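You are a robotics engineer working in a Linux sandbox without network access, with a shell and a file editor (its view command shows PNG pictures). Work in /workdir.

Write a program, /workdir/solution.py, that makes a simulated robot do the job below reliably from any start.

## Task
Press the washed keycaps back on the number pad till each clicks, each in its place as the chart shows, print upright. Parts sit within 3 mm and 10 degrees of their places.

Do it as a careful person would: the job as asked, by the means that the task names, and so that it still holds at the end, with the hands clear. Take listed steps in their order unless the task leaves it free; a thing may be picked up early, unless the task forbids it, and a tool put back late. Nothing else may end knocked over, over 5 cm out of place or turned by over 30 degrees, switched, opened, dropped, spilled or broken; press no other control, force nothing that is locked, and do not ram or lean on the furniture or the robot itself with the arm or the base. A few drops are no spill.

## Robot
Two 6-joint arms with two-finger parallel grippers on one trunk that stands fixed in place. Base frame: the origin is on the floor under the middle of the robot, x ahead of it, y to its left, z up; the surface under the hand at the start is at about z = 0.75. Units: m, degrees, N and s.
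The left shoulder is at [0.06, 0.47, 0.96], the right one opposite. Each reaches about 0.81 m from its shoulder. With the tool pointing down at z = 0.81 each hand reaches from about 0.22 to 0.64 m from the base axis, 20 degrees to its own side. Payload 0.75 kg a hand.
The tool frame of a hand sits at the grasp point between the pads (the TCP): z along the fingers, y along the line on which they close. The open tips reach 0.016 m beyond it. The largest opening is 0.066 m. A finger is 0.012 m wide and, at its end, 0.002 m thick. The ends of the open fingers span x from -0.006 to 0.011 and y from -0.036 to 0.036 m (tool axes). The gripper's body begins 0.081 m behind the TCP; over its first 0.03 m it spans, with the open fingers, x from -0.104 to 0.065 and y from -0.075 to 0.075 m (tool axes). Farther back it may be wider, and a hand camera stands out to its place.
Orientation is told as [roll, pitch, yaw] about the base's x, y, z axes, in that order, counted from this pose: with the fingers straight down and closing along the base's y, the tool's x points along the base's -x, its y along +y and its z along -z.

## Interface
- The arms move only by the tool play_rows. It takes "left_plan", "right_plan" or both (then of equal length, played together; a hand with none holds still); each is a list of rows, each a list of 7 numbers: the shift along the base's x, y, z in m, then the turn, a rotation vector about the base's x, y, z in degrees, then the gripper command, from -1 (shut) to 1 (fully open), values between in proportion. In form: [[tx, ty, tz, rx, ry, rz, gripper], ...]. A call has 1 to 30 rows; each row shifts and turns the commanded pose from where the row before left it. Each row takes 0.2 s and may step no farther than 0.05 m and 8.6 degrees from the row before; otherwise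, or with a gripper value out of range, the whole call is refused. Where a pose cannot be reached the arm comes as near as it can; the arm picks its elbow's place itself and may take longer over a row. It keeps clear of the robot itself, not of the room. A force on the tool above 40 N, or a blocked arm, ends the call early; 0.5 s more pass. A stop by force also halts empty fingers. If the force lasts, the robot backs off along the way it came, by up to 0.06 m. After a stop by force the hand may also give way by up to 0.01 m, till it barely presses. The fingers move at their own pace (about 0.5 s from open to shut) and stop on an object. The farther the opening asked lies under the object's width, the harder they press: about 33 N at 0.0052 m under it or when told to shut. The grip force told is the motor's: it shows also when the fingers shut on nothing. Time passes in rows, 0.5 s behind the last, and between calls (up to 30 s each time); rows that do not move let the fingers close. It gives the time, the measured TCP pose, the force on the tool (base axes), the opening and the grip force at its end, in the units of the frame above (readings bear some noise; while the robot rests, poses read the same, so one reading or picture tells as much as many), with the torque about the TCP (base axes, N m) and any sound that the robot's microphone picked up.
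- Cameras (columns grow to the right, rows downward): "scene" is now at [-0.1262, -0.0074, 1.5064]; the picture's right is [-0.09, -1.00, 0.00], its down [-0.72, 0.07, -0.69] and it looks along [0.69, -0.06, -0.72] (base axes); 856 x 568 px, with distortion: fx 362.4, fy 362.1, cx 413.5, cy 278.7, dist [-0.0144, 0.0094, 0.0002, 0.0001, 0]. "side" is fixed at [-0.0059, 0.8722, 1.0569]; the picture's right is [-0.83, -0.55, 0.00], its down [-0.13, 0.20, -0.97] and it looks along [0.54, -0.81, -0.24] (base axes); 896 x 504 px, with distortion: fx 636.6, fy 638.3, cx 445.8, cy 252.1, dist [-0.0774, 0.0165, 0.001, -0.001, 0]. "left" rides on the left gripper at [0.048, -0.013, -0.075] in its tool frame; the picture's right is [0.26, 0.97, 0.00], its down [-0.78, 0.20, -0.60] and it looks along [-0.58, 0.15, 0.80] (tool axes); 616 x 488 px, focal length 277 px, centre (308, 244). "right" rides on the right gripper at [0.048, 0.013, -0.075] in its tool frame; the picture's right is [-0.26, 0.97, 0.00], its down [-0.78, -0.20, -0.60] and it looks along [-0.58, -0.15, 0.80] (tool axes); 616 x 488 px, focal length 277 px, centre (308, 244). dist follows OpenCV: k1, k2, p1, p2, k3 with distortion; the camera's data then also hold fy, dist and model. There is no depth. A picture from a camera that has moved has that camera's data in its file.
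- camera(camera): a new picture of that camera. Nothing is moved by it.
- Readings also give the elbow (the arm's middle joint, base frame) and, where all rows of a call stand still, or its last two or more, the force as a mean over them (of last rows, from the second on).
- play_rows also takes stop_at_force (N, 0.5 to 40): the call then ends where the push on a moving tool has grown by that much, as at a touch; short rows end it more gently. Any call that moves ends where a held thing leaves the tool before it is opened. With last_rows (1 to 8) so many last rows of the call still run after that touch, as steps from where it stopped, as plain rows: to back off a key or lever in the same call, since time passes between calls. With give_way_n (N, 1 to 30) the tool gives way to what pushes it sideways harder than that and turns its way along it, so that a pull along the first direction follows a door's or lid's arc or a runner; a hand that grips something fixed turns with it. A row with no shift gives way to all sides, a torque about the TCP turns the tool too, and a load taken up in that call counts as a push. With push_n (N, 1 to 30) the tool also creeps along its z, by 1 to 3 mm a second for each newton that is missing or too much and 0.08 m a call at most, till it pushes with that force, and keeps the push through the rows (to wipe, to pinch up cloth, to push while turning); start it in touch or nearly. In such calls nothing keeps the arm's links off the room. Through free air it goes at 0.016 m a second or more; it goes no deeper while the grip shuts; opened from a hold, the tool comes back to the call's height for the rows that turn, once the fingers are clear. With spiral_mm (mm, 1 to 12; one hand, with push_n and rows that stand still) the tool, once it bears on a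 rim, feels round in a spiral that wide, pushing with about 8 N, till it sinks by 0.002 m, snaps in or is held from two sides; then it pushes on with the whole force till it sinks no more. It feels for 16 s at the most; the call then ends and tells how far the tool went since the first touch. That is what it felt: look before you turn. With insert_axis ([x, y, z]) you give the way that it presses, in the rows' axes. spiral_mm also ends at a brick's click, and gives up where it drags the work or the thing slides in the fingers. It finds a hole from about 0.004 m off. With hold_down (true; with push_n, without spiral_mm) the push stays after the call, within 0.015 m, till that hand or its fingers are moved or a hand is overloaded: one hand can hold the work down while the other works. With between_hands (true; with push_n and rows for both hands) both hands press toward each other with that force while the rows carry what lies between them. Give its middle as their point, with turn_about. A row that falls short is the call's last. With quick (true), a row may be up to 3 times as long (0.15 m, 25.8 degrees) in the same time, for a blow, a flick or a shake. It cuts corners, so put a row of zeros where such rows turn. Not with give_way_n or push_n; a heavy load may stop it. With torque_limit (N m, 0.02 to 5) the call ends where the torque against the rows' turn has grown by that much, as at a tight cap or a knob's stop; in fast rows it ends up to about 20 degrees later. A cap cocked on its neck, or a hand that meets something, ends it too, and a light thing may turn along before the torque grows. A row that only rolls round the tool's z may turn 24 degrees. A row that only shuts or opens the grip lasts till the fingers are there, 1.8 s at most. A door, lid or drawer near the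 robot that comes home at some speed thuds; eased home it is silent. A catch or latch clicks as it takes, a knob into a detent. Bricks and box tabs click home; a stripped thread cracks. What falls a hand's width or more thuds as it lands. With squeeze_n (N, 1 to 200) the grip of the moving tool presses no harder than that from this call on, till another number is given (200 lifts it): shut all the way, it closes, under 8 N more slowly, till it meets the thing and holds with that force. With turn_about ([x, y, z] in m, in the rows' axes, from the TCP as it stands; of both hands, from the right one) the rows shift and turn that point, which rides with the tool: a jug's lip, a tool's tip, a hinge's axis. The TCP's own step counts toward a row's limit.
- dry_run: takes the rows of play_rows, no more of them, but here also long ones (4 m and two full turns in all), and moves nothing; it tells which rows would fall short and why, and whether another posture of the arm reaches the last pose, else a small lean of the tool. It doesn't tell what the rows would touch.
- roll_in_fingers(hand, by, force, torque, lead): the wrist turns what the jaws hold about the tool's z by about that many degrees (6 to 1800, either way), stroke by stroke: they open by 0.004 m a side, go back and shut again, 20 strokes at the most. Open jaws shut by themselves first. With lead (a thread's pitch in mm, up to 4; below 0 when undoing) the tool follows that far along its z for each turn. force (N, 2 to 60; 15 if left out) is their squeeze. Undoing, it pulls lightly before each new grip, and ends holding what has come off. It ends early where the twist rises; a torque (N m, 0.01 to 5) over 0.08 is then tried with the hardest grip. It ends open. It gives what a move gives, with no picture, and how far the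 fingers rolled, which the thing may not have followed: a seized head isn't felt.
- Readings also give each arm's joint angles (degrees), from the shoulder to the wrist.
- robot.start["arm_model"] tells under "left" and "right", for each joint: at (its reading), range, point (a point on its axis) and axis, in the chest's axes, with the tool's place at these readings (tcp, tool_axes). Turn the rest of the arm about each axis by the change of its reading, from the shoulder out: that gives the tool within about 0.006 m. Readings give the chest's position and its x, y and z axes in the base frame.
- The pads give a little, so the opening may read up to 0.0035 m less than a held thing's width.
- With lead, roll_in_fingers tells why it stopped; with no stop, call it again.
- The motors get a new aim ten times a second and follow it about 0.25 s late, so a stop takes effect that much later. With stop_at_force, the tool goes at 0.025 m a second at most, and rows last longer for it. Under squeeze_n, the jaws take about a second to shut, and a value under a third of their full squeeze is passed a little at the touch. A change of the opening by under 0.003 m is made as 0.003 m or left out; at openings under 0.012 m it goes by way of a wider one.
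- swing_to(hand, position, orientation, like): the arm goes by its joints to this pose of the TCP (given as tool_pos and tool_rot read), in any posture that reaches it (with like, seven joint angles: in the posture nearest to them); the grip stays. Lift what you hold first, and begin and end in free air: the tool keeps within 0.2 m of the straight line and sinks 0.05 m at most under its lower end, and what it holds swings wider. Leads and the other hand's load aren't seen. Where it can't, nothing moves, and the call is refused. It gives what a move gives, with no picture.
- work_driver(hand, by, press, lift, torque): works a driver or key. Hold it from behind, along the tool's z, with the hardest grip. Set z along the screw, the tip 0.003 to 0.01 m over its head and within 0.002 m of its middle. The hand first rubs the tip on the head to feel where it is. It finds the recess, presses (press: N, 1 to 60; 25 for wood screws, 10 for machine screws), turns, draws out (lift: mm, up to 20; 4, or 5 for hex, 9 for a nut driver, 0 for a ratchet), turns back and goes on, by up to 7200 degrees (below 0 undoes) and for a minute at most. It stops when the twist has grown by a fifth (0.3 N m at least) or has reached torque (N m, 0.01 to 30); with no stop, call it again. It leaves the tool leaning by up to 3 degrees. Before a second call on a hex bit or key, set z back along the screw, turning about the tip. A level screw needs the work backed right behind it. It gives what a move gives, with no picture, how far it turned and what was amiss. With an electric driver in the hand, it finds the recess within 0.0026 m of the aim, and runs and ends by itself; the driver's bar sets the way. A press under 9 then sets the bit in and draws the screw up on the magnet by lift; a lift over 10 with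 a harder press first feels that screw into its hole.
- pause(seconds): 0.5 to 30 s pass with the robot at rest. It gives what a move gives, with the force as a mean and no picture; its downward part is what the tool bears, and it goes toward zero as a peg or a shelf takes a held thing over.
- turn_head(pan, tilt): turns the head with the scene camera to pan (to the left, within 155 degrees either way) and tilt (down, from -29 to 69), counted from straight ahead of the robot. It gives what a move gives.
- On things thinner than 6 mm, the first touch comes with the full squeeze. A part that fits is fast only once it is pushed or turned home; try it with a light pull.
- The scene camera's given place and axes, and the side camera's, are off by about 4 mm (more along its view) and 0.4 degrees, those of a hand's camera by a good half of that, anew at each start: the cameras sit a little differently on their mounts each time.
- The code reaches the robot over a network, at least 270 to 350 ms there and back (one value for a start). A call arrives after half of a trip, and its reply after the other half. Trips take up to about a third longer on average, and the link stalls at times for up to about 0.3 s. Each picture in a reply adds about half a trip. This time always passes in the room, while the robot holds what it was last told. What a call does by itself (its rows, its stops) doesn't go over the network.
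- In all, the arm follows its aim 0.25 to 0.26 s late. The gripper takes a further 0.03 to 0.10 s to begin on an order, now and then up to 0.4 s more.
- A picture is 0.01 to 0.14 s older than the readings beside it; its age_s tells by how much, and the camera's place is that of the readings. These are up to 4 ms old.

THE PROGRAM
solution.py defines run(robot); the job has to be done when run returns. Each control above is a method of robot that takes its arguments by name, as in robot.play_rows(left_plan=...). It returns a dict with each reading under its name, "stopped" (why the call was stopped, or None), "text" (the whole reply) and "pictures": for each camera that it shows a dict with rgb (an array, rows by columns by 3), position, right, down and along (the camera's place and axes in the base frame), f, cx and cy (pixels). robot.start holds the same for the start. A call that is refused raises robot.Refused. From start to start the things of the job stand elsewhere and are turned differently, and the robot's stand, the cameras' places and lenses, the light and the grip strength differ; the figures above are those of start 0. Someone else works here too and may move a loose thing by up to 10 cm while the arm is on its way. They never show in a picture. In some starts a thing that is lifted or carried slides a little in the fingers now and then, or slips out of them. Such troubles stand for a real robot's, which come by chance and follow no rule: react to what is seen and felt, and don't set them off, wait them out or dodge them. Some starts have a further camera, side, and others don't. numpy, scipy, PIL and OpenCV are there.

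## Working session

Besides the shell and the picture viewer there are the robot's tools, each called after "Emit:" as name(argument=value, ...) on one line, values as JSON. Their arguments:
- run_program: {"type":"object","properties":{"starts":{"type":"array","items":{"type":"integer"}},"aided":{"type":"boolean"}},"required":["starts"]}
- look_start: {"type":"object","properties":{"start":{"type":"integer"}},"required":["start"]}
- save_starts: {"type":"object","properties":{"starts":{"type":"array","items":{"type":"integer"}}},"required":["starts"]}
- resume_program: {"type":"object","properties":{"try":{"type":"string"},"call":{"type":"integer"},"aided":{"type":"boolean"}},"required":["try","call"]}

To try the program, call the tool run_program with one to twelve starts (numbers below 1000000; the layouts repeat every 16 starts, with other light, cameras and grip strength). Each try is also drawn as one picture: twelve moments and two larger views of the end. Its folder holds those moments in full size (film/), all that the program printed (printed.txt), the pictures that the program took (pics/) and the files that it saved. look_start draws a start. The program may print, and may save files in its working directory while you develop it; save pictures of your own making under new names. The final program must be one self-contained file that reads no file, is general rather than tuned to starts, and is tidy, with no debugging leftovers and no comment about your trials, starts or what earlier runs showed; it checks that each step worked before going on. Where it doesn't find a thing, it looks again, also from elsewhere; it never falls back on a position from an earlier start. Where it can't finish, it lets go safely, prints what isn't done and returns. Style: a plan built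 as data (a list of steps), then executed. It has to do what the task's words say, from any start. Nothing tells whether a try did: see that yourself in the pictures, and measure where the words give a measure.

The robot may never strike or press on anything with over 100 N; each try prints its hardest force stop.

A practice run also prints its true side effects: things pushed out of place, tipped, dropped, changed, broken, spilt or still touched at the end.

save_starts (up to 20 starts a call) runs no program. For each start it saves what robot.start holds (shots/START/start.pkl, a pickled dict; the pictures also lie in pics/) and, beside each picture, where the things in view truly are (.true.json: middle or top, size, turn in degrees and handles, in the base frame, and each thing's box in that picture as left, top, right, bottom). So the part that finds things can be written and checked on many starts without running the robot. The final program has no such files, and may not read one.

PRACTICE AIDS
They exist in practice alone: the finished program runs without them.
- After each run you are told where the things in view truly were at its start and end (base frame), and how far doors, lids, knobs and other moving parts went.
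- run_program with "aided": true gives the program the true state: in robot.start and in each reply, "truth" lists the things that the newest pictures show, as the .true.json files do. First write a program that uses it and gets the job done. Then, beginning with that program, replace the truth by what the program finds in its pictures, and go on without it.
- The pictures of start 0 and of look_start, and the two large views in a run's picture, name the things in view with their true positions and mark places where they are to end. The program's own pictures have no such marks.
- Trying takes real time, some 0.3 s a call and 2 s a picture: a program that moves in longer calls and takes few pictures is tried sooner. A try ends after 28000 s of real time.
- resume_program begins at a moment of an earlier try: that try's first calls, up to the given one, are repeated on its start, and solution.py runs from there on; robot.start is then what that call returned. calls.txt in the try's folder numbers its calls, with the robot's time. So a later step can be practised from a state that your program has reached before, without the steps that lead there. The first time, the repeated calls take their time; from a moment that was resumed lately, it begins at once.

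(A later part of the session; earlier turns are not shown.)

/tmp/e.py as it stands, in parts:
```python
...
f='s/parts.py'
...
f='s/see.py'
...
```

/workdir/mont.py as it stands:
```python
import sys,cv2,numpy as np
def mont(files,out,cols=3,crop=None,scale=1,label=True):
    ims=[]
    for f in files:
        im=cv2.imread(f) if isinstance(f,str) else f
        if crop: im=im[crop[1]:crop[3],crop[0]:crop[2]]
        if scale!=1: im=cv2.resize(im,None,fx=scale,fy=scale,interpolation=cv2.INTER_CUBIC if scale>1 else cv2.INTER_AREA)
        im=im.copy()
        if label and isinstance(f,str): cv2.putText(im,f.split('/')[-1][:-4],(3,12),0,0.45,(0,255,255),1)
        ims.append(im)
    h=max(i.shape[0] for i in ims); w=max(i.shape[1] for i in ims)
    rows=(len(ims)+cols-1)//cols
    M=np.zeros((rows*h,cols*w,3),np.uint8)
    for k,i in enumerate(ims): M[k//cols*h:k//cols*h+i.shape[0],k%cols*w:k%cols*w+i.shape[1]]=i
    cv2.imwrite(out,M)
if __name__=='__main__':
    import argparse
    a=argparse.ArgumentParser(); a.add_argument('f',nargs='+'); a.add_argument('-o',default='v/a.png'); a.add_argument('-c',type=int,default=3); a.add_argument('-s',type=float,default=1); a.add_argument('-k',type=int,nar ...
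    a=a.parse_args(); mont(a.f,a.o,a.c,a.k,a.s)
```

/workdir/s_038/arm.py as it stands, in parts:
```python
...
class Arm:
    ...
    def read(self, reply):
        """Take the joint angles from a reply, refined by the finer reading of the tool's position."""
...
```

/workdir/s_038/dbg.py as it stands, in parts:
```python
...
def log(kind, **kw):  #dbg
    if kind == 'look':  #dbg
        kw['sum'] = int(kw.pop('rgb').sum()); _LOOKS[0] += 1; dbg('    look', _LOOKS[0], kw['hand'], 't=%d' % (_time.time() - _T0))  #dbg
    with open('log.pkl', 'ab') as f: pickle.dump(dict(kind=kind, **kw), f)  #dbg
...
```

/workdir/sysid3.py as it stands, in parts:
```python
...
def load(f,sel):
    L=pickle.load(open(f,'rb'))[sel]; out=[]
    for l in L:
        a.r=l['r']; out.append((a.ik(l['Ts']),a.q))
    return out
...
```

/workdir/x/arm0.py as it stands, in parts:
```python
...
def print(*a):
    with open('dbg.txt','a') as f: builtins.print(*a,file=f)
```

```bash
cd /workdir && sed -n '216,262p' runs/038_start8/dbg.txt | cut -c1-170; cat t7.py; cat lib.py
```

```text
ROUTE slash cost 7.1 right 180 -5 None t=657
    look 50 right t=673
      found slash match 0.92 share 0.96 sharp 1.9 [  -1.05    1.   -103.94  393.77 -275.96  763.52]
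    look 51 right t=678
      found slash match 0.91 share 0.90 sharp 2.8 [   1.88    0.16 -104.73  394.71 -278.02  766.67]
      grasp error [-1.04 -0.28 -2.93] [0.86 0.98 2.84]
      grasp error [ 0.65 -0.03 -2.26] [ 0.12 -0.6   2.27]
      grasp error [-0.25  0.13 -1.62] [0.12 0.3  1.61]
      grasp error [-0.12 -0.83 -1.62] [ 1.01 -0.07  1.52]
      grasp error [ 0.16 -0.34 -1.54] [ 0.46 -0.22  1.5 ]
      grasp error [-0.8   0.36 -1.32] [0.   0.88 1.31]
      grasp error [-0.62 -0.28 -1.36] [0.57 0.55 1.29]
      grasp error [-0.14  0.01 -1.25] [0.17 0.16 1.24]
      grasp error [ 0.1  -0.84 -1.08] [ 0.9  -0.29  0.99]
      grasp error [-0.12  0.43 -0.97] [-0.27  0.24  1.  ]
    look 52 right t=710
      held slash match 0.89 share 0.98 [-0.7   2.72 -0.57  1.12 -0.41  1.58] opening 17.4 tip [ -2.04   0.15 -11.21]
    look 53 right t=719
      track 0.19 [ 2.27 -1.8   3.08]
      held slash match 0.86 share 0.94 [-8.25 -1.1   0.54 -0.41  1.34 -4.6 ] opening 17.2 tip [-1.77 -0.21 -6.67]
      pad 13 of 13 score 0.96 miss 0.15 edge 1.00/78 [ 0.66  0.57 -0.63  0.34  0.09  0.76]
    look 54 right t=724
      track 0.87 [-0.09 -0.04 -0.28]
      pad 13 of 13 score 0.96 miss 0.15 edge 0.85/81 [-0.6   0.19  0.2  -0.71 -0.19 -1.2 ]
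    over [2.26 0.47 5.24] [-0.09 -0.18 -0.19]
      steer [-2.21 -3.14 -2.22]
      steer [-1.71 -1.4  -2.88]
      steer [-0.32 -0.73 -4.97]
      steer [2.11 2.14 0.66]
      steer [-1.52 -0.7  -1.02]
      steer [-0.25  0.14  0.62]
    look 55 right t=746
      track 0.85 [-0.51 -0.61  0.08]
RETRY slash
    look 56 right t=754
      track 0.85 [-0.6  -0.61  0.08]
      held slash match 0.84 share 0.98 [-0.98 -0.75  0.33 -0.31  0.07  0.45] opening 17.2 tip [-1.56 -0.15 -7.11]
      pad 15 of 15 score 0.95 miss 0.12 edge 1.00/80 [ 0.21 -0.02 -0.    0.97  0.54  0.65]
    look 57 right t=759
      track -0.04 [-2.    1.08 -0.11]
RETRY slash
    look 58 right t=766
      track -0.09 [-0.03  2.    1.14]
      held slash match 0.24 share 0.57 [ 5.83 14.2  32.5   0.56 -9.05  8.35] opening 17.7 tip [  6.26   6.05 -15.71]
TROUBLE the slash cap does not sit in the fingers as it should
    look 59 right t=769
      down 3 [ 0.47 -1.04  0.91] [-2.8, -3.4, 0.8]
exec(open('lib.py').read())
ims=[]; cache={}
for a in sys.argv[1:]:
    run,n=a.split(':'); run=glob.glob('runs/%s_start%s'%tuple(run.split('/')))[0][5:]
    if run not in cache: cache[run]=[e for e in logs(run) if e['kind']=='look']
    im=cv2.imread(cache[run][int(n)-1]['file'])
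    if os.environ.get('Z'): im=cv2.resize(im[90:290,190:430],None,fx=1.75,fy=1.75,interpolation=cv2.INTER_CUBIC)
    else: im=cv2.resize(im,(420,333),interpolation=cv2.INTER_AREA)
    cv2.putText(im,a,(5,20),0,0.6,(0,0,255),2); ims.append(im)
mont(ims,'v/a.png',3)
import pickle,sys,glob,json,os,time
for f in os.environ.get('PARTS','head legends geo parts see scene arm').split(): exec(compile(open(f's/{f}.py').read(),f's/{f}.py','exec'))
np.set_printoptions(suppress=True,linewidth=200,precision=2)
from mont import mont
def camT(p):
    R=np.array([p['right'],p['down'],p['along']]).T
    u,s,v=np.linalg.svd(R); T=np.eye(4); T[:3,:3]=u@v; T[:3,3]=np.array(p['position'])*1000; return T
VERB=True
def dbg(*a):
    if VERB: print(*a)
cv2.setNumThreads(1)
def logs(run):
    L=[]
    with open(f'runs/{run}/log.pkl','rb') as f:
        while 1:
            try: L.append(pickle.load(f))
            except EOFError: break
    looks=[e for e in L if e['kind']=='look']; files=sorted([f for f in glob.glob(f'runs/{run}/pics/*.png') if 'left' in f or 'right' in f],key=lambda f:int(os.path.basename(f).split('_')[0])); files=[f for f in files if not os.path.basename(f).startswith('000')]
    for e,f in zip(looks,files[-len(looks):] if len(files)>=len(looks) else files): e['file']=f
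    white={}
    for e in looks:
        if e['hand'] not in white and 'file' in e:
            v=view_of(e); white[e['hand']]=np.median(v.rgb[v.free*v.grey>np.median(v.grey[v.free>0])],0)
        if e.get('white') is None: e['white']=white.get(e['hand'])
    return L
def view_of(e):
    rgb=cv2.imread(e['file'])[...,::-1]; assert int(rgb.sum())==e['sum']
    return View(rgb,e['pose']@e['mount'],e.get('white')).without([(e['pose'],f) for f in fingers(FINGER,e['opening'])],3)
def mkarm(h):
    class R: start=pickle.load(open('shots/0/start.pkl','rb'))
    return Arm(R,h)
```

```bash
cd /workdir && echo "-- 2"; sed -n '163,180p' runs/038_start2/dbg.txt | cut -c1-190; echo "-- 8"; sed -n '526,618p' runs/038_start8/dbg.txt | cut -c1-170
```

```text
-- 2
ROUTE dot cost 9.3 right 270 15 [  0.     0.    90.   260.     0.   762.36] t=419
    look 39 right t=435
      found dot match 0.89 share 1.00 sharp 1.7 [  -1.76   -0.48  -97.15  524.63 -129.1   763.78]
    look 40 right t=443
TROUBLE the dot cap is not where it was
    look 41 right t=449
STRAY search dot [ 524.63 -129.1 ]
    look 42 right t=457
      found one match 0.96 share 1.00 sharp 1.7 [  -0.83    0.73  -67.16  521.9  -189.74  763.37]
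      found minus match 0.96 share 0.63 sharp 1.9 [   0.32    6.5   -15.51  470.02 -125.85  761.55]
    look 43 right t=464
      found one match 0.97 share 1.00 sharp 1.9 [  -0.79    0.75  -67.07  521.93 -189.36  764.1 ]
    look 44 right t=473
      found eight match 0.96 share 0.98 sharp 1.6 [  -1.73    0.55  -79.2   526.47 -250.44  762.2 ]
      found dot match 0.94 share 1.00 sharp 1.9 [  -1.89    0.44 -108.98  475.44 -163.36  764.05]
      found one match 0.93 share 1.00 sharp 1.5 [  -0.69    0.68  -67.69  522.64 -187.01  761.86]
CHECK 148
ROUTE dot cost 7.5 right 180 0 [ -0.    -0.   -90.   290.     0.   762.36] t=475
-- 8
ROUTE plus cost 11.3 left 90 -15/-11 None t=1507
    look 124 left t=1518
      found plus match 0.93 share 0.79 sharp 1.9 [   1.17   -1.25 -105.13  510.62  263.11  763.06]
    look 125 left t=1522
      found plus match 0.89 share 0.98 sharp 2.4 [  -1.02    2.35 -104.8   512.17  263.82  764.21]
      grasp error [-0.26  0.25 -1.28] [0.59 0.16 1.18]
      grasp error [ 0.36  0.43 -0.47] [-0.13  0.51  0.51]
    look 126 left t=1532
      held plus match 0.85 share 1.00 [ 0.44 -0.11 -1.1  -1.24  1.55  0.57] opening 17.4 tip [ 0.11 -9.2  -8.64]
    look 127 left t=1544
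      track 0.86 [ 0.51  0.09 -0.1 ]
      pad 14 of 14 score 0.93 miss 0.34 edge 0.93/57 [ 0.36 -0.15 -0.65 -0.83  0.48  0.5 ]
    look 128 left t=1549
      track 0.86 [ 0.58  0.11 -0.1 ]
      pad 7 of 8 score 0.92 miss 0.09 edge 0.97/66 [-0.25 -0.09  0.22 -0.97 -0.55  1.01]
    over [ 2.9  -0.78  4.04] [ 0.26 -0.09 -0.13]
      steer [-0.76  0.19  1.54]
      steer [ 0.66 -0.42  1.03]
      steer [ 0.16 -0.84  1.23]
      steer [ 0.68 -0.47  1.35]
      steer [0.   0.51 1.31]
    look 129 left t=1566
      track 0.87 [ 0.64  0.08 -0.1 ]
      pad 7 of 7 score 0.91 miss 0.11 edge 0.96/67 [ 0.02  0.14 -0.14 -0.25 -0.05 -0.73]
    over [ 0.52 -0.31  2.09] [ 0.34  0.51 -0.1 ]
      steer [ 0.59 -0.97  1.16]
      steer [ 0.4  -0.01  2.17]
      steer [ 0.57 -0.99  1.07]
      steer [-1.48  0.73 -0.87]
      steer [ 1.17 -1.08  0.78]
      steer [ 0.1  -0.06  0.91]
    look 130 left t=1586
      track 0.86 [ 0.71  0.07 -0.11]
      pad 6 of 6 score 0.91 miss 0.05 edge 0.91/67 [-0.01 -0.06  0.03  0.1   0.29  0.32]
    over [-0.17 -0.31  0.56] [ 0.24  0.8  -0.24]
    contact [ 0.46 -0.3   3.3 ] [-6.0, 4.1, -0.8] 17.4
    contact [ 0.05 -0.78  1.4 ] [-1.8, 2.1, -1.1] 17.4
    look 131 left t=1597
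      pad 9 of 9 score 0.88 miss 0.15 edge 0.91/58 [-0.13  0.05 -0.04  0.44 -0.3  -0.69]
    ON STEM 0.82 0.75 [-4.37 -0.9   1.28 -0.39  2.35  0.06]
    FINGERTIP [-0.79  0.4  -1.7 ]
    FINGERTIP [0.35 0.03 2.37]
      press 20 [-2.0, -4.1, 19.0] opening 0.0 
      press 27 [-7.5, 1.0, 24.5] opening 0.0 
    slide [ 7.46 10.98]
    look 132 left t=1628
      pad 10 of 10 score 0.92 miss 0.19 edge 0.92/50 [ 0.01  0.   -0.04  0.04  0.01  0.13]
    ON STEM 0.86 0.75 [-3.55  0.36 -0.43  0.03  1.04  0.78]
    FINGERTIP [-0.93  0.65 -0.58]
    FINGERTIP [ 0.06  0.48 -0.27]
    FINGERTIP [-0.16 -0.13  1.24]
      press 20 [-3.0, -3.7, 17.9] opening 0.0 
      press 27 [-3.0, -3.2, 29.0] opening 0.0 
    slide [3.51 5.63]
    look 133 left t=1656
      pad 11 of 11 score 0.94 miss 0.29 edge 1.00/33 [ 0.09 -0.2   0.08  0.07 -0.5  -0.34]
    ON STEM 0.76 0.70 [-7.96 -1.92 -1.71 -0.62  4.25 -2.07]
TROUBLE the plus cap does not lie on its stem
    look 134 left t=1661
STRAY search plus [410.14  30.66]
    look 135 left t=1667
    look 136 left t=1671
    look 137 left t=1679
      pad 14 of 15 score 0.94 miss 0.15 edge 1.00/98 [-0.25  0.39  0.36  1.78 -0.78 -2.59]
    ON STEM 0.94 0.87 [-0.79  2.72 -1.52  1.49 -0.85  3.69]
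    look 138 left t=1687
      pad 15 of 16 score 0.96 miss 0.16 edge 1.00/104 [ 0.69  0.59 -0.17 -1.59  0.18  1.44]
    look 139 left t=1691
      pad 10 of 11 score 0.95 miss 0.23 edge 1.00/85 [-0.34 -0.17  0.1  -0.83 -0.63 -0.52]
    ON STEM 0.90 0.46 [-3.99  4.63  1.24 -1.24 -1.63  9.84]
TROUBLE the plus cap does not lie on its stem
    look 140 left t=1696
STRAY search plus [410.14  30.66]
    look 141 left t=1705
    look 142 left t=1709
    look 143 left t=1717
      pad 14 of 15 score 0.93 miss 0.17 edge 0.99/103 [-0.33 -0.5   0.05  2.55  0.41 -0.82]
    ON STEM 0.94 0.83 [ 0.05  3.11 -1.88  1.4  -0.87  3.42]
    look 144 left t=1728
      pad 10 of 11 score 0.95 miss 0.24 edge 1.00/101 [ 0.45  0.39 -0.68 -1.5   2.47  2.54]
    look 145 left t=1731
      pad 8 of 8 score 0.93 miss 0.22 edge 1.00/97 [ 0.01 -0.13 -0.04 -0.94  0.11  0.2 ]
    ON STEM 0.95 0.79 [ 4.91  3.38 -0.48  0.04  0.55  4.33]
    FINGERTIP [-1.94  2.34 -4.93]
    FINGERTIP [-0.87  1.9  -4.7 ]
    FINGERTIP [-0.47  1.18 -3.28]
    FINGERTIP [-1.99  2.63 -4.51]
    FINGERTIP [-1.15  1.68 -4.39]
    FINGERTIP [-1.25  1.32 -3.93]
    FINGERTIP [-1.16  0.88  0.57]
    FINGERTIP [-0.45  0.51  0.23]
      press 20 [-8.5, 3.7, 19.6] opening 0.0 click
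    slide [0.32 0.48]
```

```bash
cd /workdir && echo "-- 3"; sed -n '285,330p;440,465p' runs/038_start3/dbg.txt | cut -c1-170; echo "-- 5"; sed -n '352,358p;625,646p' runs/038_start5/dbg.txt | cut -c1-170; echo "-- 10"; sed -n '915,937p' runs/038_start10/dbg.txt | cut -c1-170
```

```text
-- 3
ROUTE minus cost 18.7 right 270 20 [ -0.    -0.   -90.   350.   -80.   762.36] t=897
    look 65 right t=912
      found minus match 0.93 share 0.91 sharp 1.6 [   0.51   -4.8   -25.7   571.62 -137.94  750.21]
    look 66 right t=916
      found minus match 0.94 share 0.91 sharp 2.6 [   0.32   -4.46  -25.43  570.84 -134.41  755.76]
      grasp error [ 0.72 -1.99  5.82] [ 0.69  1.94 -5.84]
      grasp error [ 1.79 -0.37  5.8 ] [ 2.45  2.2  -5.11]
      grasp error [ 1.84 -0.14  5.63] [ 2.61  2.14 -4.87]
      grasp error [1.02 0.24 5.7 ] [ 2.65  1.24 -5.  ]
      grasp error [-0.58  3.68  5.41] [ 4.87 -1.7  -4.06]
      grasp error [-0.36  3.72  5.47] [ 5.02 -1.52 -4.06]
      grasp error [-0.29  3.46  5.75] [ 4.92 -1.32 -4.38]
      grasp error [-0.28  3.56  5.86] [ 5.05 -1.34 -4.45]
      grasp error [0.21 3.7  6.25] [ 5.5  -0.93 -4.66]
      grasp error [0.22 3.7  6.35] [ 5.54 -0.92 -4.75]
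TROUBLE the fingers do not get to the minus cap
    look 67 right t=965
CHECK 279
ROUTE minus cost 18.5 right 90 -20 [  0.     0.     0.   320.    40.   762.36] t=965
    look 68 right t=973
      found minus match 0.97 share 0.87 sharp 2.1 [  -2.33   -0.18  -24.91  574.1  -136.83  761.64]
    look 69 right t=977
      found minus match 0.95 share 0.96 sharp 2.6 [  -0.79   -1.22  -25.64  573.88 -135.92  762.91]
      grasp error [-1.05 -0.33  1.31] [ 0.27  0.78 -1.5 ]
      grasp error [-0.85 -0.85  1.19] [ 0.66  0.37 -1.51]
      grasp error [-0.72 -0.41  0.44] [ 0.49  0.46 -0.66]
    look 70 right t=991
      held minus match 0.91 share 0.94 [-2.04  0.56  0.25 -0.94  0.97  0.8 ] opening 17.3 tip [-0.09  2.23 -6.84]
      down 3 [0.08 0.08 2.83] [2.2, 3.2, -2.6]
      down 9 [0.31 0.09 3.87] [-0.8, -1.0, -0.3]
      down 15 [1.97 2.28 7.87] [0.1, -0.1, 0.7]
CHECK 299
ROUTE minus cost 8.2 left 0 -30 None t=1017
    look 71 left t=1030
      found minus match 0.98 share 1.00 sharp 2.2 [  1.04  -2.15  -1.57 324.9   33.94 765.43]
    look 72 left t=1035
TROUBLE the minus cap is not where it was
    look 73 left t=1039
STRAY search minus [324.9   33.94]
    look 74 left t=1044
    look 75 right t=1060
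    look 76 right t=1064
      found minus match 0.94 share 1.00 sharp 1.1 [ -0.88  -1.93  -2.17 306.99 106.23 750.34]
CHECK 314
ROUTE minus cost 14.8 left 270 0 [  0.     0.     0.   320.    40.   762.36] t=1066
    look 77 left t=1079
    over [-0.35  0.06 -0.44] [-0.5  -0.08 -0.11]
    contact [-0.01 -0.04  1.68] [1.6, -2.1, 1.0] 17.3
      press 20 [5.4, -5.0, 15.2] opening 16.6 click
    look 99 left t=1343
      pad 4 of 4 score 0.96 miss 0.12 edge 1.00/92 [-0.24 -0.01  0.92 -1.97  2.62 -0.01]
      pad 4 of 4 score 0.96 miss 0.12 edge 1.00/92 [-0.29 -0.01  0.91  2.08  0.12 -1.96]
      pad 1 of 15 score 0.92 miss 0.00 edge 0.33/75 [-0.    0.    0.   -0.    0.01 -0.  ]
      pad 1 of 12 score 0.88 miss 0.00 edge 0.08/85 [-0.   -0.    0.   -0.01  0.01 -0.  ]
      pad 1 of 14 score 0.88 miss 0.00 edge 0.65/74 [ 0. -0.  0. -0. -0.  0.]
      pad 1 of 3 score 0.86 miss 0.00 edge 0.54/85 [ 0.    0.   -0.    0.01  0.    0.  ]
      pad 1 of 5 score 0.84 miss 0.00 edge 0.43/56 [-0.  0. -0.  0.  0. -0.]
TROUBLE the pad is not where it was
    look 100 left t=1349
    look 101 left t=1353
      pad 17 of 17 score 0.95 miss 0.16 edge 1.00/96 [ 2.78  0.71  0.54 -0.29 -0.83 -0.1 ]
      pad 6 of 16 score 0.96 miss 0.05 edge 0.24/79 [-2.7  -0.77  0.5   1.24  1.09  0.56]
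      pad 6 of 17 score 0.80 miss 0.15 edge 0.57/68 [-0.29  2.88  2.35  0.81  0.17 -0.06]
      pad 6 of 17 score 0.81 miss 0.09 edge 0.55/89 [ 0.31 -2.01  2.36 -0.33  0.91  1.45]
      pad 17 of 17 score 0.95 miss 0.16 edge 1.00/96 [ 1.06 -1.26  0.22  0.08  0.19  0.78]
      pad 17 of 17 score 0.95 miss 0.16 edge 1.00/96 [ 0.74 -0.38 -0.19  0.12  0.15  0.13]
      pad 17 of 17 score 0.95 miss 0.16 edge 1.00/96 [ 1.59  0.51  1.64  4.44  3.58 -6.22]
      pad 17 of 17 score 0.95 miss 0.16 edge 1.00/96 [ 2.67  0.79  1.02  0.21  0.82 -1.6 ]
      pad 17 of 17 score 0.95 miss 0.16 edge 1.00/96 [ 1.1   0.03  1.11  0.05 -0.05  0.56]
      pad 17 of 17 score 0.95 miss 0.16 edge 1.00/96 [ 2.13  0.14  1.26 -1.62  0.27  2.39]
PAD [  2.91  -0.6  -51.45 562.66 149.67 771.7 ]
CHECK 424
-- 5
      pad 13 of 13 score 0.94 miss 0.13 edge 1.00/89 [-0.02  0.12 -0.6  -0.32 -0.64 -0.07]
STRAY search enter None
    look 87 left t=1075
      found plus match 0.95 share 0.67 sharp 1.4 [   0.84    0.81 -106.2   523.77  261.59  765.47]
    look 88 left t=1080
      found enter match 0.90 share 1.00 sharp 1.9 [  1.27  -0.27 -76.54 523.06 201.56 766.25]
CHECK 321
    FINGERTIP [-0.22  0.84  0.03]
      press 20 [2.0, 1.0, 14.0] opening 0.0 click
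    slide [-1.73  0.42]
    look 143 left t=1767
      pad 4 of 4 score 0.94 miss 0.13 edge 0.93/70 [ 0.42 -0.65  0.26  0.91 -0.52  1.38]
      pad 4 of 4 score 0.94 miss 0.13 edge 0.94/70 [ 0.65 -0.1  -1.52  1.38 -0.65  1.48]
      pad 4 of 4 score 0.94 miss 0.12 edge 0.94/71 [ 0.55 -0.59 -1.68  0.91 -0.09  2.75]
      pad 1 of 14 score 0.77 miss 0.00 edge 0.16/90 [-0.    0.   -0.    0.02 -0.   -0.  ]
      pad 1 of 14 score 0.76 miss 0.00 edge 0.32/38 [ 0.   -0.    0.   -0.03 -0.03  0.  ]
      pad 1 of 14 score 0.78 miss 0.00 edge 0.37/59 [ 0.   -0.    0.   -0.01 -0.    0.  ]
      pad 1 of 7 score 0.73 miss 0.00 edge 0.50/78 [-0.    0.    0.    0.03  0.01 -0.  ]
TROUBLE the pad is not where it was
    look 144 left t=1774
    look 145 left t=1786
      pad 17 of 17 score 0.94 miss 0.15 edge 1.00/47 [-0.46 -0.29 -0.94  0.74  0.09  1.31]
      pad 17 of 17 score 0.94 miss 0.15 edge 1.00/47 [-0.56 -0.23 -1.14 -0.03  0.52  1.27]
      pad 17 of 17 score 0.94 miss 0.15 edge 1.00/47 [ 0.01  0.06 -0.11  0.22  0.08  0.29]
      pad 17 of 17 score 0.94 miss 0.15 edge 1.00/47 [ 0.27  0.77 -2.03  0.86  1.15  1.42]
      pad 17 of 17 score 0.94 miss 0.15 edge 1.00/47 [ 0.07  0.19 -0.72  0.63  0.72  1.17]
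      pad 17 of 17 score 0.94 miss 0.15 edge 1.00/47 [ 0.19 -0.42 -1.47  1.39 -0.14  0.66]
PAD [ -0.02  -1.48  75.62 441.89  24.86 772.13]
CHECK 582
-- 10
    look 202 left t=2548
      track -0.07 [ 0.4   0.24 -0.39]
      held plus match 0.86 share 0.96 [-8.3   0.1   0.13 -0.11  1.52 -0.68] opening 17.5 tip [  0.21  -6.6  -14.81]
      pad 13 of 13 score 0.94 miss 0.24 edge 0.98/42 [ 0.1  -0.19  0.3   0.24 -2.74  0.  ]
    look 203 left t=2554
      track 0.87 [ 0.14  0.1  -0.09]
      pad 4 of 5 score 0.89 miss 0.14 edge 0.60/50 [ 0.3   0.15 -0.19  0.8   3.   -1.59]
      pad 5 of 5 score 0.90 miss 0.17 edge 0.62/50 [ 0.42  0.72  1.32 -1.02  0.76 -0.07]
      pad 5 of 5 score 0.90 miss 0.17 edge 0.62/50 [ 0.17  0.32 -0.69  0.55 -0.47  0.49]
      pad 1 of 1 score 0.72 miss 0.00 edge 0.73/139 [ 0.   -0.   -0.    0.    0.02 -0.  ]
TROUBLE the pad is not where it was
    look 204 left t=2565
      down 3 [-0.53  1.22  2.66] [-3.7, 3.8, 6.4]
      down 9 [ 0.9  -0.24  8.57] [-7.5, 8.4, 17.6]
    look 205 left t=2594
      pad 17 of 17 score 0.94 miss 0.21 edge 1.00/78 [-1.34  0.84 -0.99  0.35 -0.09  0.09]
      pad 17 of 17 score 0.94 miss 0.21 edge 1.00/78 [-1.6  -0.32  0.71  1.73 -0.58  2.91]
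      pad 17 of 17 score 0.94 miss 0.21 edge 1.00/78 [-1.08  0.15 -0.25 -0.26 -0.26 -0.72]
      pad 17 of 17 score 0.94 miss 0.21 edge 1.00/78 [-2.03 -0.06  1.29  2.08  0.57  2.44]
      pad 17 of 17 score 0.94 miss 0.21 edge 1.00/78 [-2.53 -0.7   1.18  1.59  0.04  2.54]
      pad 17 of 17 score 0.94 miss 0.21 edge 1.00/78 [-1.24 -0.41  2.29 -1.43  0.8  -0.69]
PAD [ -1.46  -3.79 138.59 509.7  142.41 769.92]
CHECK 851
```

```bash
cd /workdir && cat > t19.py <<'E'
exec(open('lib.py').read())
for run in sys.argv[1:]:
    L=[]
    with open(f'runs/{run}/log.pkl','rb') as f:
        while 1:
            try: L.append(pickle.load(f))
            except EOFError: break
    for hand in 'left','right':
        M=[e for e in L if e['kind']=='move' and e['hand']==hand]
        d=np.degrees(np.array([e['goal']-e['start'] for e in M])); err=np.degrees(np.array([e['end']-e['goal'] for e in M]))
        mid=np.degrees(np.array([e['middle'] for e in M])); half=np.degrees(np.array([e['half'] for e in M]))
        print(run,hand,len(M))
        for j in (0,1,2,4):
            out=[]
            for lo,hi in (-200,-3),(-3,-0.8),(-0.8,-0.3),(-0.3,-0.1),(0.1,0.3),(0.3,0.8),(0.8,3),(3,200):
                m=(d[:,j]>lo)&(d[:,j]<=hi)
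                out.append('%5.2f±%.2f(%3d)'%(np.median(err[m,j]),1.48*np.median(abs(err[m,j]-np.median(err[m,j]))),m.sum()) if m.sum()>2 else ' '*15)
            print('  j%d'%j,' '.join(out))
E
python t19.py 038_start10 038_start8 038_start2 038_start3 038_start1 038_start5
```

```text
038_start10 left 781
  j0 -0.01±0.19( 32)  0.25±0.14( 21)  0.23±0.12( 38)  0.15±0.08( 29)  0.17±0.15( 11)  0.22±0.05(  6)  0.26±0.04( 14)  0.23±0.16( 45)
  j1  0.24±0.22( 87)  0.18±0.30(119)  0.30±0.04( 44)  0.17±0.08(139) -0.12±0.13( 40) -0.11±0.26( 84)  0.02±0.35( 69)  0.15±0.27(112)
  j2  0.21±0.46( 46)  0.11±0.50(102) -0.15±0.45(  4) -0.13±0.56(  6)                 -0.08±0.26( 12) -0.07±0.32( 54) -0.03±0.36( 51)
  j4  0.12±0.25(115)  0.17±0.33( 74)  0.14±0.23( 74)  0.05±0.19( 84) -0.05±0.32( 62) -0.13±0.27( 43) -0.03±0.25( 79) -0.03±0.23(124)
038_start10 right 132
  j0  0.20±0.23( 12)                  0.10±0.12(  4)  0.11±0.04(  6)                                                  0.17±0.11( 22)
  j1 -0.00±0.18( 36)  0.32±0.12( 10)                  0.12±0.04(  9) -0.16±0.09(  5) -0.26±0.18(  4) -0.24±0.41( 25)  0.03±0.25( 32)
  j2  0.14±0.28( 15)  0.05±0.25( 18)                                                                 -0.01±0.33( 16)  0.09±0.20( 20)
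  j4  0.15±0.22( 27)  0.04±0.30( 27)  0.10±0.18(  8) -0.05±0.18(  4) -0.01±0.28(  7) -0.13±0.15(  3) -0.03±0.06( 15) -0.18±0.26( 28)
038_start8 left 220
  j0 -0.04±0.07( 21)                                                  0.10±0.06(  7)  0.01±0.01(  3)                  0.08±0.18( 19)
  j1  0.04±0.20( 26)  0.06±0.15( 28)  0.41±0.07( 15)  0.09±0.10( 21) -0.12±0.06( 18) -0.12±0.15( 26)  0.17±0.13( 17)  0.07±0.19( 40)
  j2  0.23±0.25( 22)  0.16±0.25( 23) -0.10±0.11(  3)                                                 -0.07±0.12( 16)  0.03±0.21( 17)
  j4 -0.00±0.13( 39) -0.02±0.26( 25)  0.12±0.17( 25)  0.08±0.14( 16) -0.07±0.10( 19) -0.06±0.23(  6) -0.04±0.17( 17) -0.13±0.20( 36)
038_start8 right 222
  j0  0.04±0.08( 16)  0.12±0.11(  3)  0.17±0.04(  8)  0.05±0.04( 11)  0.09±0.09(  4)                                  0.16±0.08( 23)
  j1  0.02±0.16( 33)  0.04±0.25( 23)  0.25±0.16(  9)  0.14±0.06( 21) -0.00±0.23(  5) -0.09±0.22( 20)  0.04±0.24( 26)  0.12±0.18( 46)
  j2  0.01±0.39( 27)  0.08±0.15( 24) -0.23±0.59(  3)                                  0.20±0.13(  3) -0.06±0.18( 16)  0.09±0.29( 19)
  j4 -0.06±0.23( 47)  0.23±0.29( 23)  0.14±0.30( 22) -0.04±0.28( 16) -0.03±0.25( 17) -0.08±0.18(  7) -0.23±0.11( 15) -0.18±0.23( 45)
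038_start2 left 309
  j0 -0.10±0.13( 21)                  0.09±0.20(  3)  0.10±0.01(  3) -0.02±0.11(  4) -0.03±0.10(  8)  0.01±0.17( 11)  0.03±0.21( 30)
  j1 -0.04±0.15( 50)  0.08±0.24( 41)                  0.08±0.05( 18) -0.10±0.07( 12) -0.12±0.16( 39) -0.04±0.13( 38) -0.06±0.18( 51)
  j2  0.02±0.29( 20) -0.22±0.30( 38)                                                 -0.19±0.20(  3) -0.19±0.25( 21) -0.13±0.23( 42)
  j4  0.07±0.24( 55)  0.03±0.26( 30)  0.07±0.19( 47)  0.08±0.20( 22) -0.06±0.24( 25)  0.06±0.31( 16) -0.07±0.18( 29) -0.04±0.22( 54)
038_start2 right 132
  j0 -0.07±0.13( 14)                 -0.02±0.00(  3) -0.02±0.08(  4)                                                  0.09±0.12( 23)
  j1 -0.06±0.23( 34)  0.09±0.17( 11)                  0.07±0.07( 12)                                 -0.33±0.51( 24)  0.05±0.18( 37)
  j2  0.01±0.22( 21)  0.09±0.37( 20)                                                                 -0.13±0.45( 16)  0.06±0.21( 17)
  j4  0.09±0.27( 31)  0.20±0.29( 25)  0.08±0.07(  3) -0.02±0.18(  3)                 -0.19±0.23(  3)  0.07±0.17( 15)  0.02±0.14( 30)
038_start3 left 472
  j0  0.00±0.16( 27)  0.24±0.08( 14)  0.13±0.14( 16)  0.04±0.07(  8)  0.18±0.08(  3)  0.11±0.02(  3)  0.01±0.00(  4)  0.09±0.20( 35)
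  j1  0.18±0.29( 53)  0.20±0.28( 53)  0.32±0.05( 14)  0.16±0.07( 58) -0.10±0.15( 35) -0.12±0.28( 59)  0.00±0.27( 56)  0.11±0.34( 65)
  j2 -0.38±0.55( 34) -0.41±0.48( 50) -0.56±0.28(  4) -0.42±0.58(  3)                 -0.63±0.62(  3) -0.20±0.47( 34) -0.35±0.34( 38)
  j4  0.11±0.31( 77)  0.17±0.42( 37)  0.12±0.24( 49)  0.07±0.24( 63)  0.01±0.23( 41) -0.22±0.24( 36)  0.04±0.37( 41)  0.07±0.30( 69)
038_start3 right 151
  j0  0.01±0.16( 14)                  0.16±0.03(  4) -0.12±0.07(  6)                                                  0.11±0.09( 23)
  j1 -0.03±0.18( 40) -0.11±0.10( 11)                 -0.00±0.08(  3) -0.15±0.03( 12) -0.53±0.08( 12) -0.26±0.28( 30) -0.08±0.21( 33)
  j2  0.00±0.38( 15) -0.20±0.40( 18)                                                                  0.06±0.23( 15) -0.10±0.32( 22)
  j4  0.19±0.38( 34)  0.23±0.46( 30)  0.26±0.19( 12)  0.10±0.17( 11) -0.12±0.00(  3)                  0.03±0.33( 16)  0.15±0.18( 32)
038_start1 left 164
  j0 -0.15±0.10( 19)                                 -0.02±0.02(  5) -0.03±0.10( 10)                                 -0.04±0.15( 15)
  j1 -0.03±0.20( 27) -0.28±0.32( 17)                  0.11±0.05( 12) -0.11±0.11( 17) -0.13±0.09( 17) -0.22±0.52( 18)  0.02±0.27( 42)
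  j2 -0.09±0.36( 20)  0.14±0.26( 20)                                                                  0.17±0.36( 16)  0.17±0.30( 15)
  j4  0.07±0.27( 32) -0.02±0.23( 21) -0.00±0.28( 14)  0.15±0.31(  7) -0.09±0.12( 15) -0.39±0.10(  3) -0.10±0.20( 15) -0.06±0.24( 33)
038_start1 right 267
  j0  0.05±0.15( 21)                  0.16±0.10(  4)  0.12±0.13(  9)  0.11±0.03(  5)  0.11±0.10(  4)                  0.21±0.11( 23)
  j1 -0.00±0.17( 32) -0.18±0.19( 29)  0.31±0.02(  5)  0.18±0.08( 21) -0.13±0.10( 24) -0.29±0.14( 43) -0.06±0.26( 22) -0.08±0.26( 50)
  j2  0.38±0.34( 26)  0.33±0.35( 29)                                                  0.98±0.09(  3)  0.37±0.30( 18)  0.26±0.23( 18)
  j4  0.01±0.28( 47)  0.07±0.33( 30) -0.05±0.26( 21)  0.05±0.17( 21) -0.15±0.16( 26) -0.20±0.31( 23) -0.09±0.32( 18) -0.01±0.28( 46)
038_start5 left 218
  j0 -0.03±0.08( 21)  0.15±0.07(  5)  0.17±0.15(  5)  0.12±0.03(  4)  0.02±0.12(  8)                                  0.11±0.10( 20)
  j1  0.10±0.20( 31) -0.05±0.21( 28)                  0.12±0.04( 12) -0.16±0.17( 16) -0.07±0.19( 36) -0.05±0.24( 24) -0.12±0.20( 41)
  j2  0.15±0.36( 26)  0.22±0.39( 25)                                                  0.34±0.22(  3)  0.25±0.32( 14)  0.14±0.15( 23)
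  j4 -0.08±0.24( 39) -0.04±0.25( 27)  0.04±0.27( 24)  0.12±0.14(  8) -0.11±0.09( 15) -0.08±0.20( 13) -0.07±0.21( 18) -0.10±0.22( 44)
038_start5 right 159
  j0 -0.08±0.18( 11)                                 -0.00±0.07(  8)  0.14±0.16(  3)                                  0.15±0.10( 19)
  j1 -0.05±0.17( 24) -0.15±0.19( 16)                  0.10±0.09(  5) -0.11±0.10( 17) -0.18±0.18( 21) -0.05±0.22( 18)  0.05±0.22( 35)
  j2  0.13±0.28( 19)  0.11±0.28( 22)                                                  0.19±0.04(  3)  0.04±0.29(  8)  0.11±0.14( 13)
  j4  0.05±0.27( 27) -0.01±0.26( 25)  0.13±0.13( 11)                 -0.10±0.24( 21) -0.12±0.14( 10)  0.02±0.21( 10)  0.01±0.23( 32)
```

```bash
cd /workdir && Z=1 python t7.py 038/8:130 038/8:131 038/8:132 038/8:133 038/8:135 038/8:136 038/8:137 038/8:139 038/8:145
```

```text
(no output)
```

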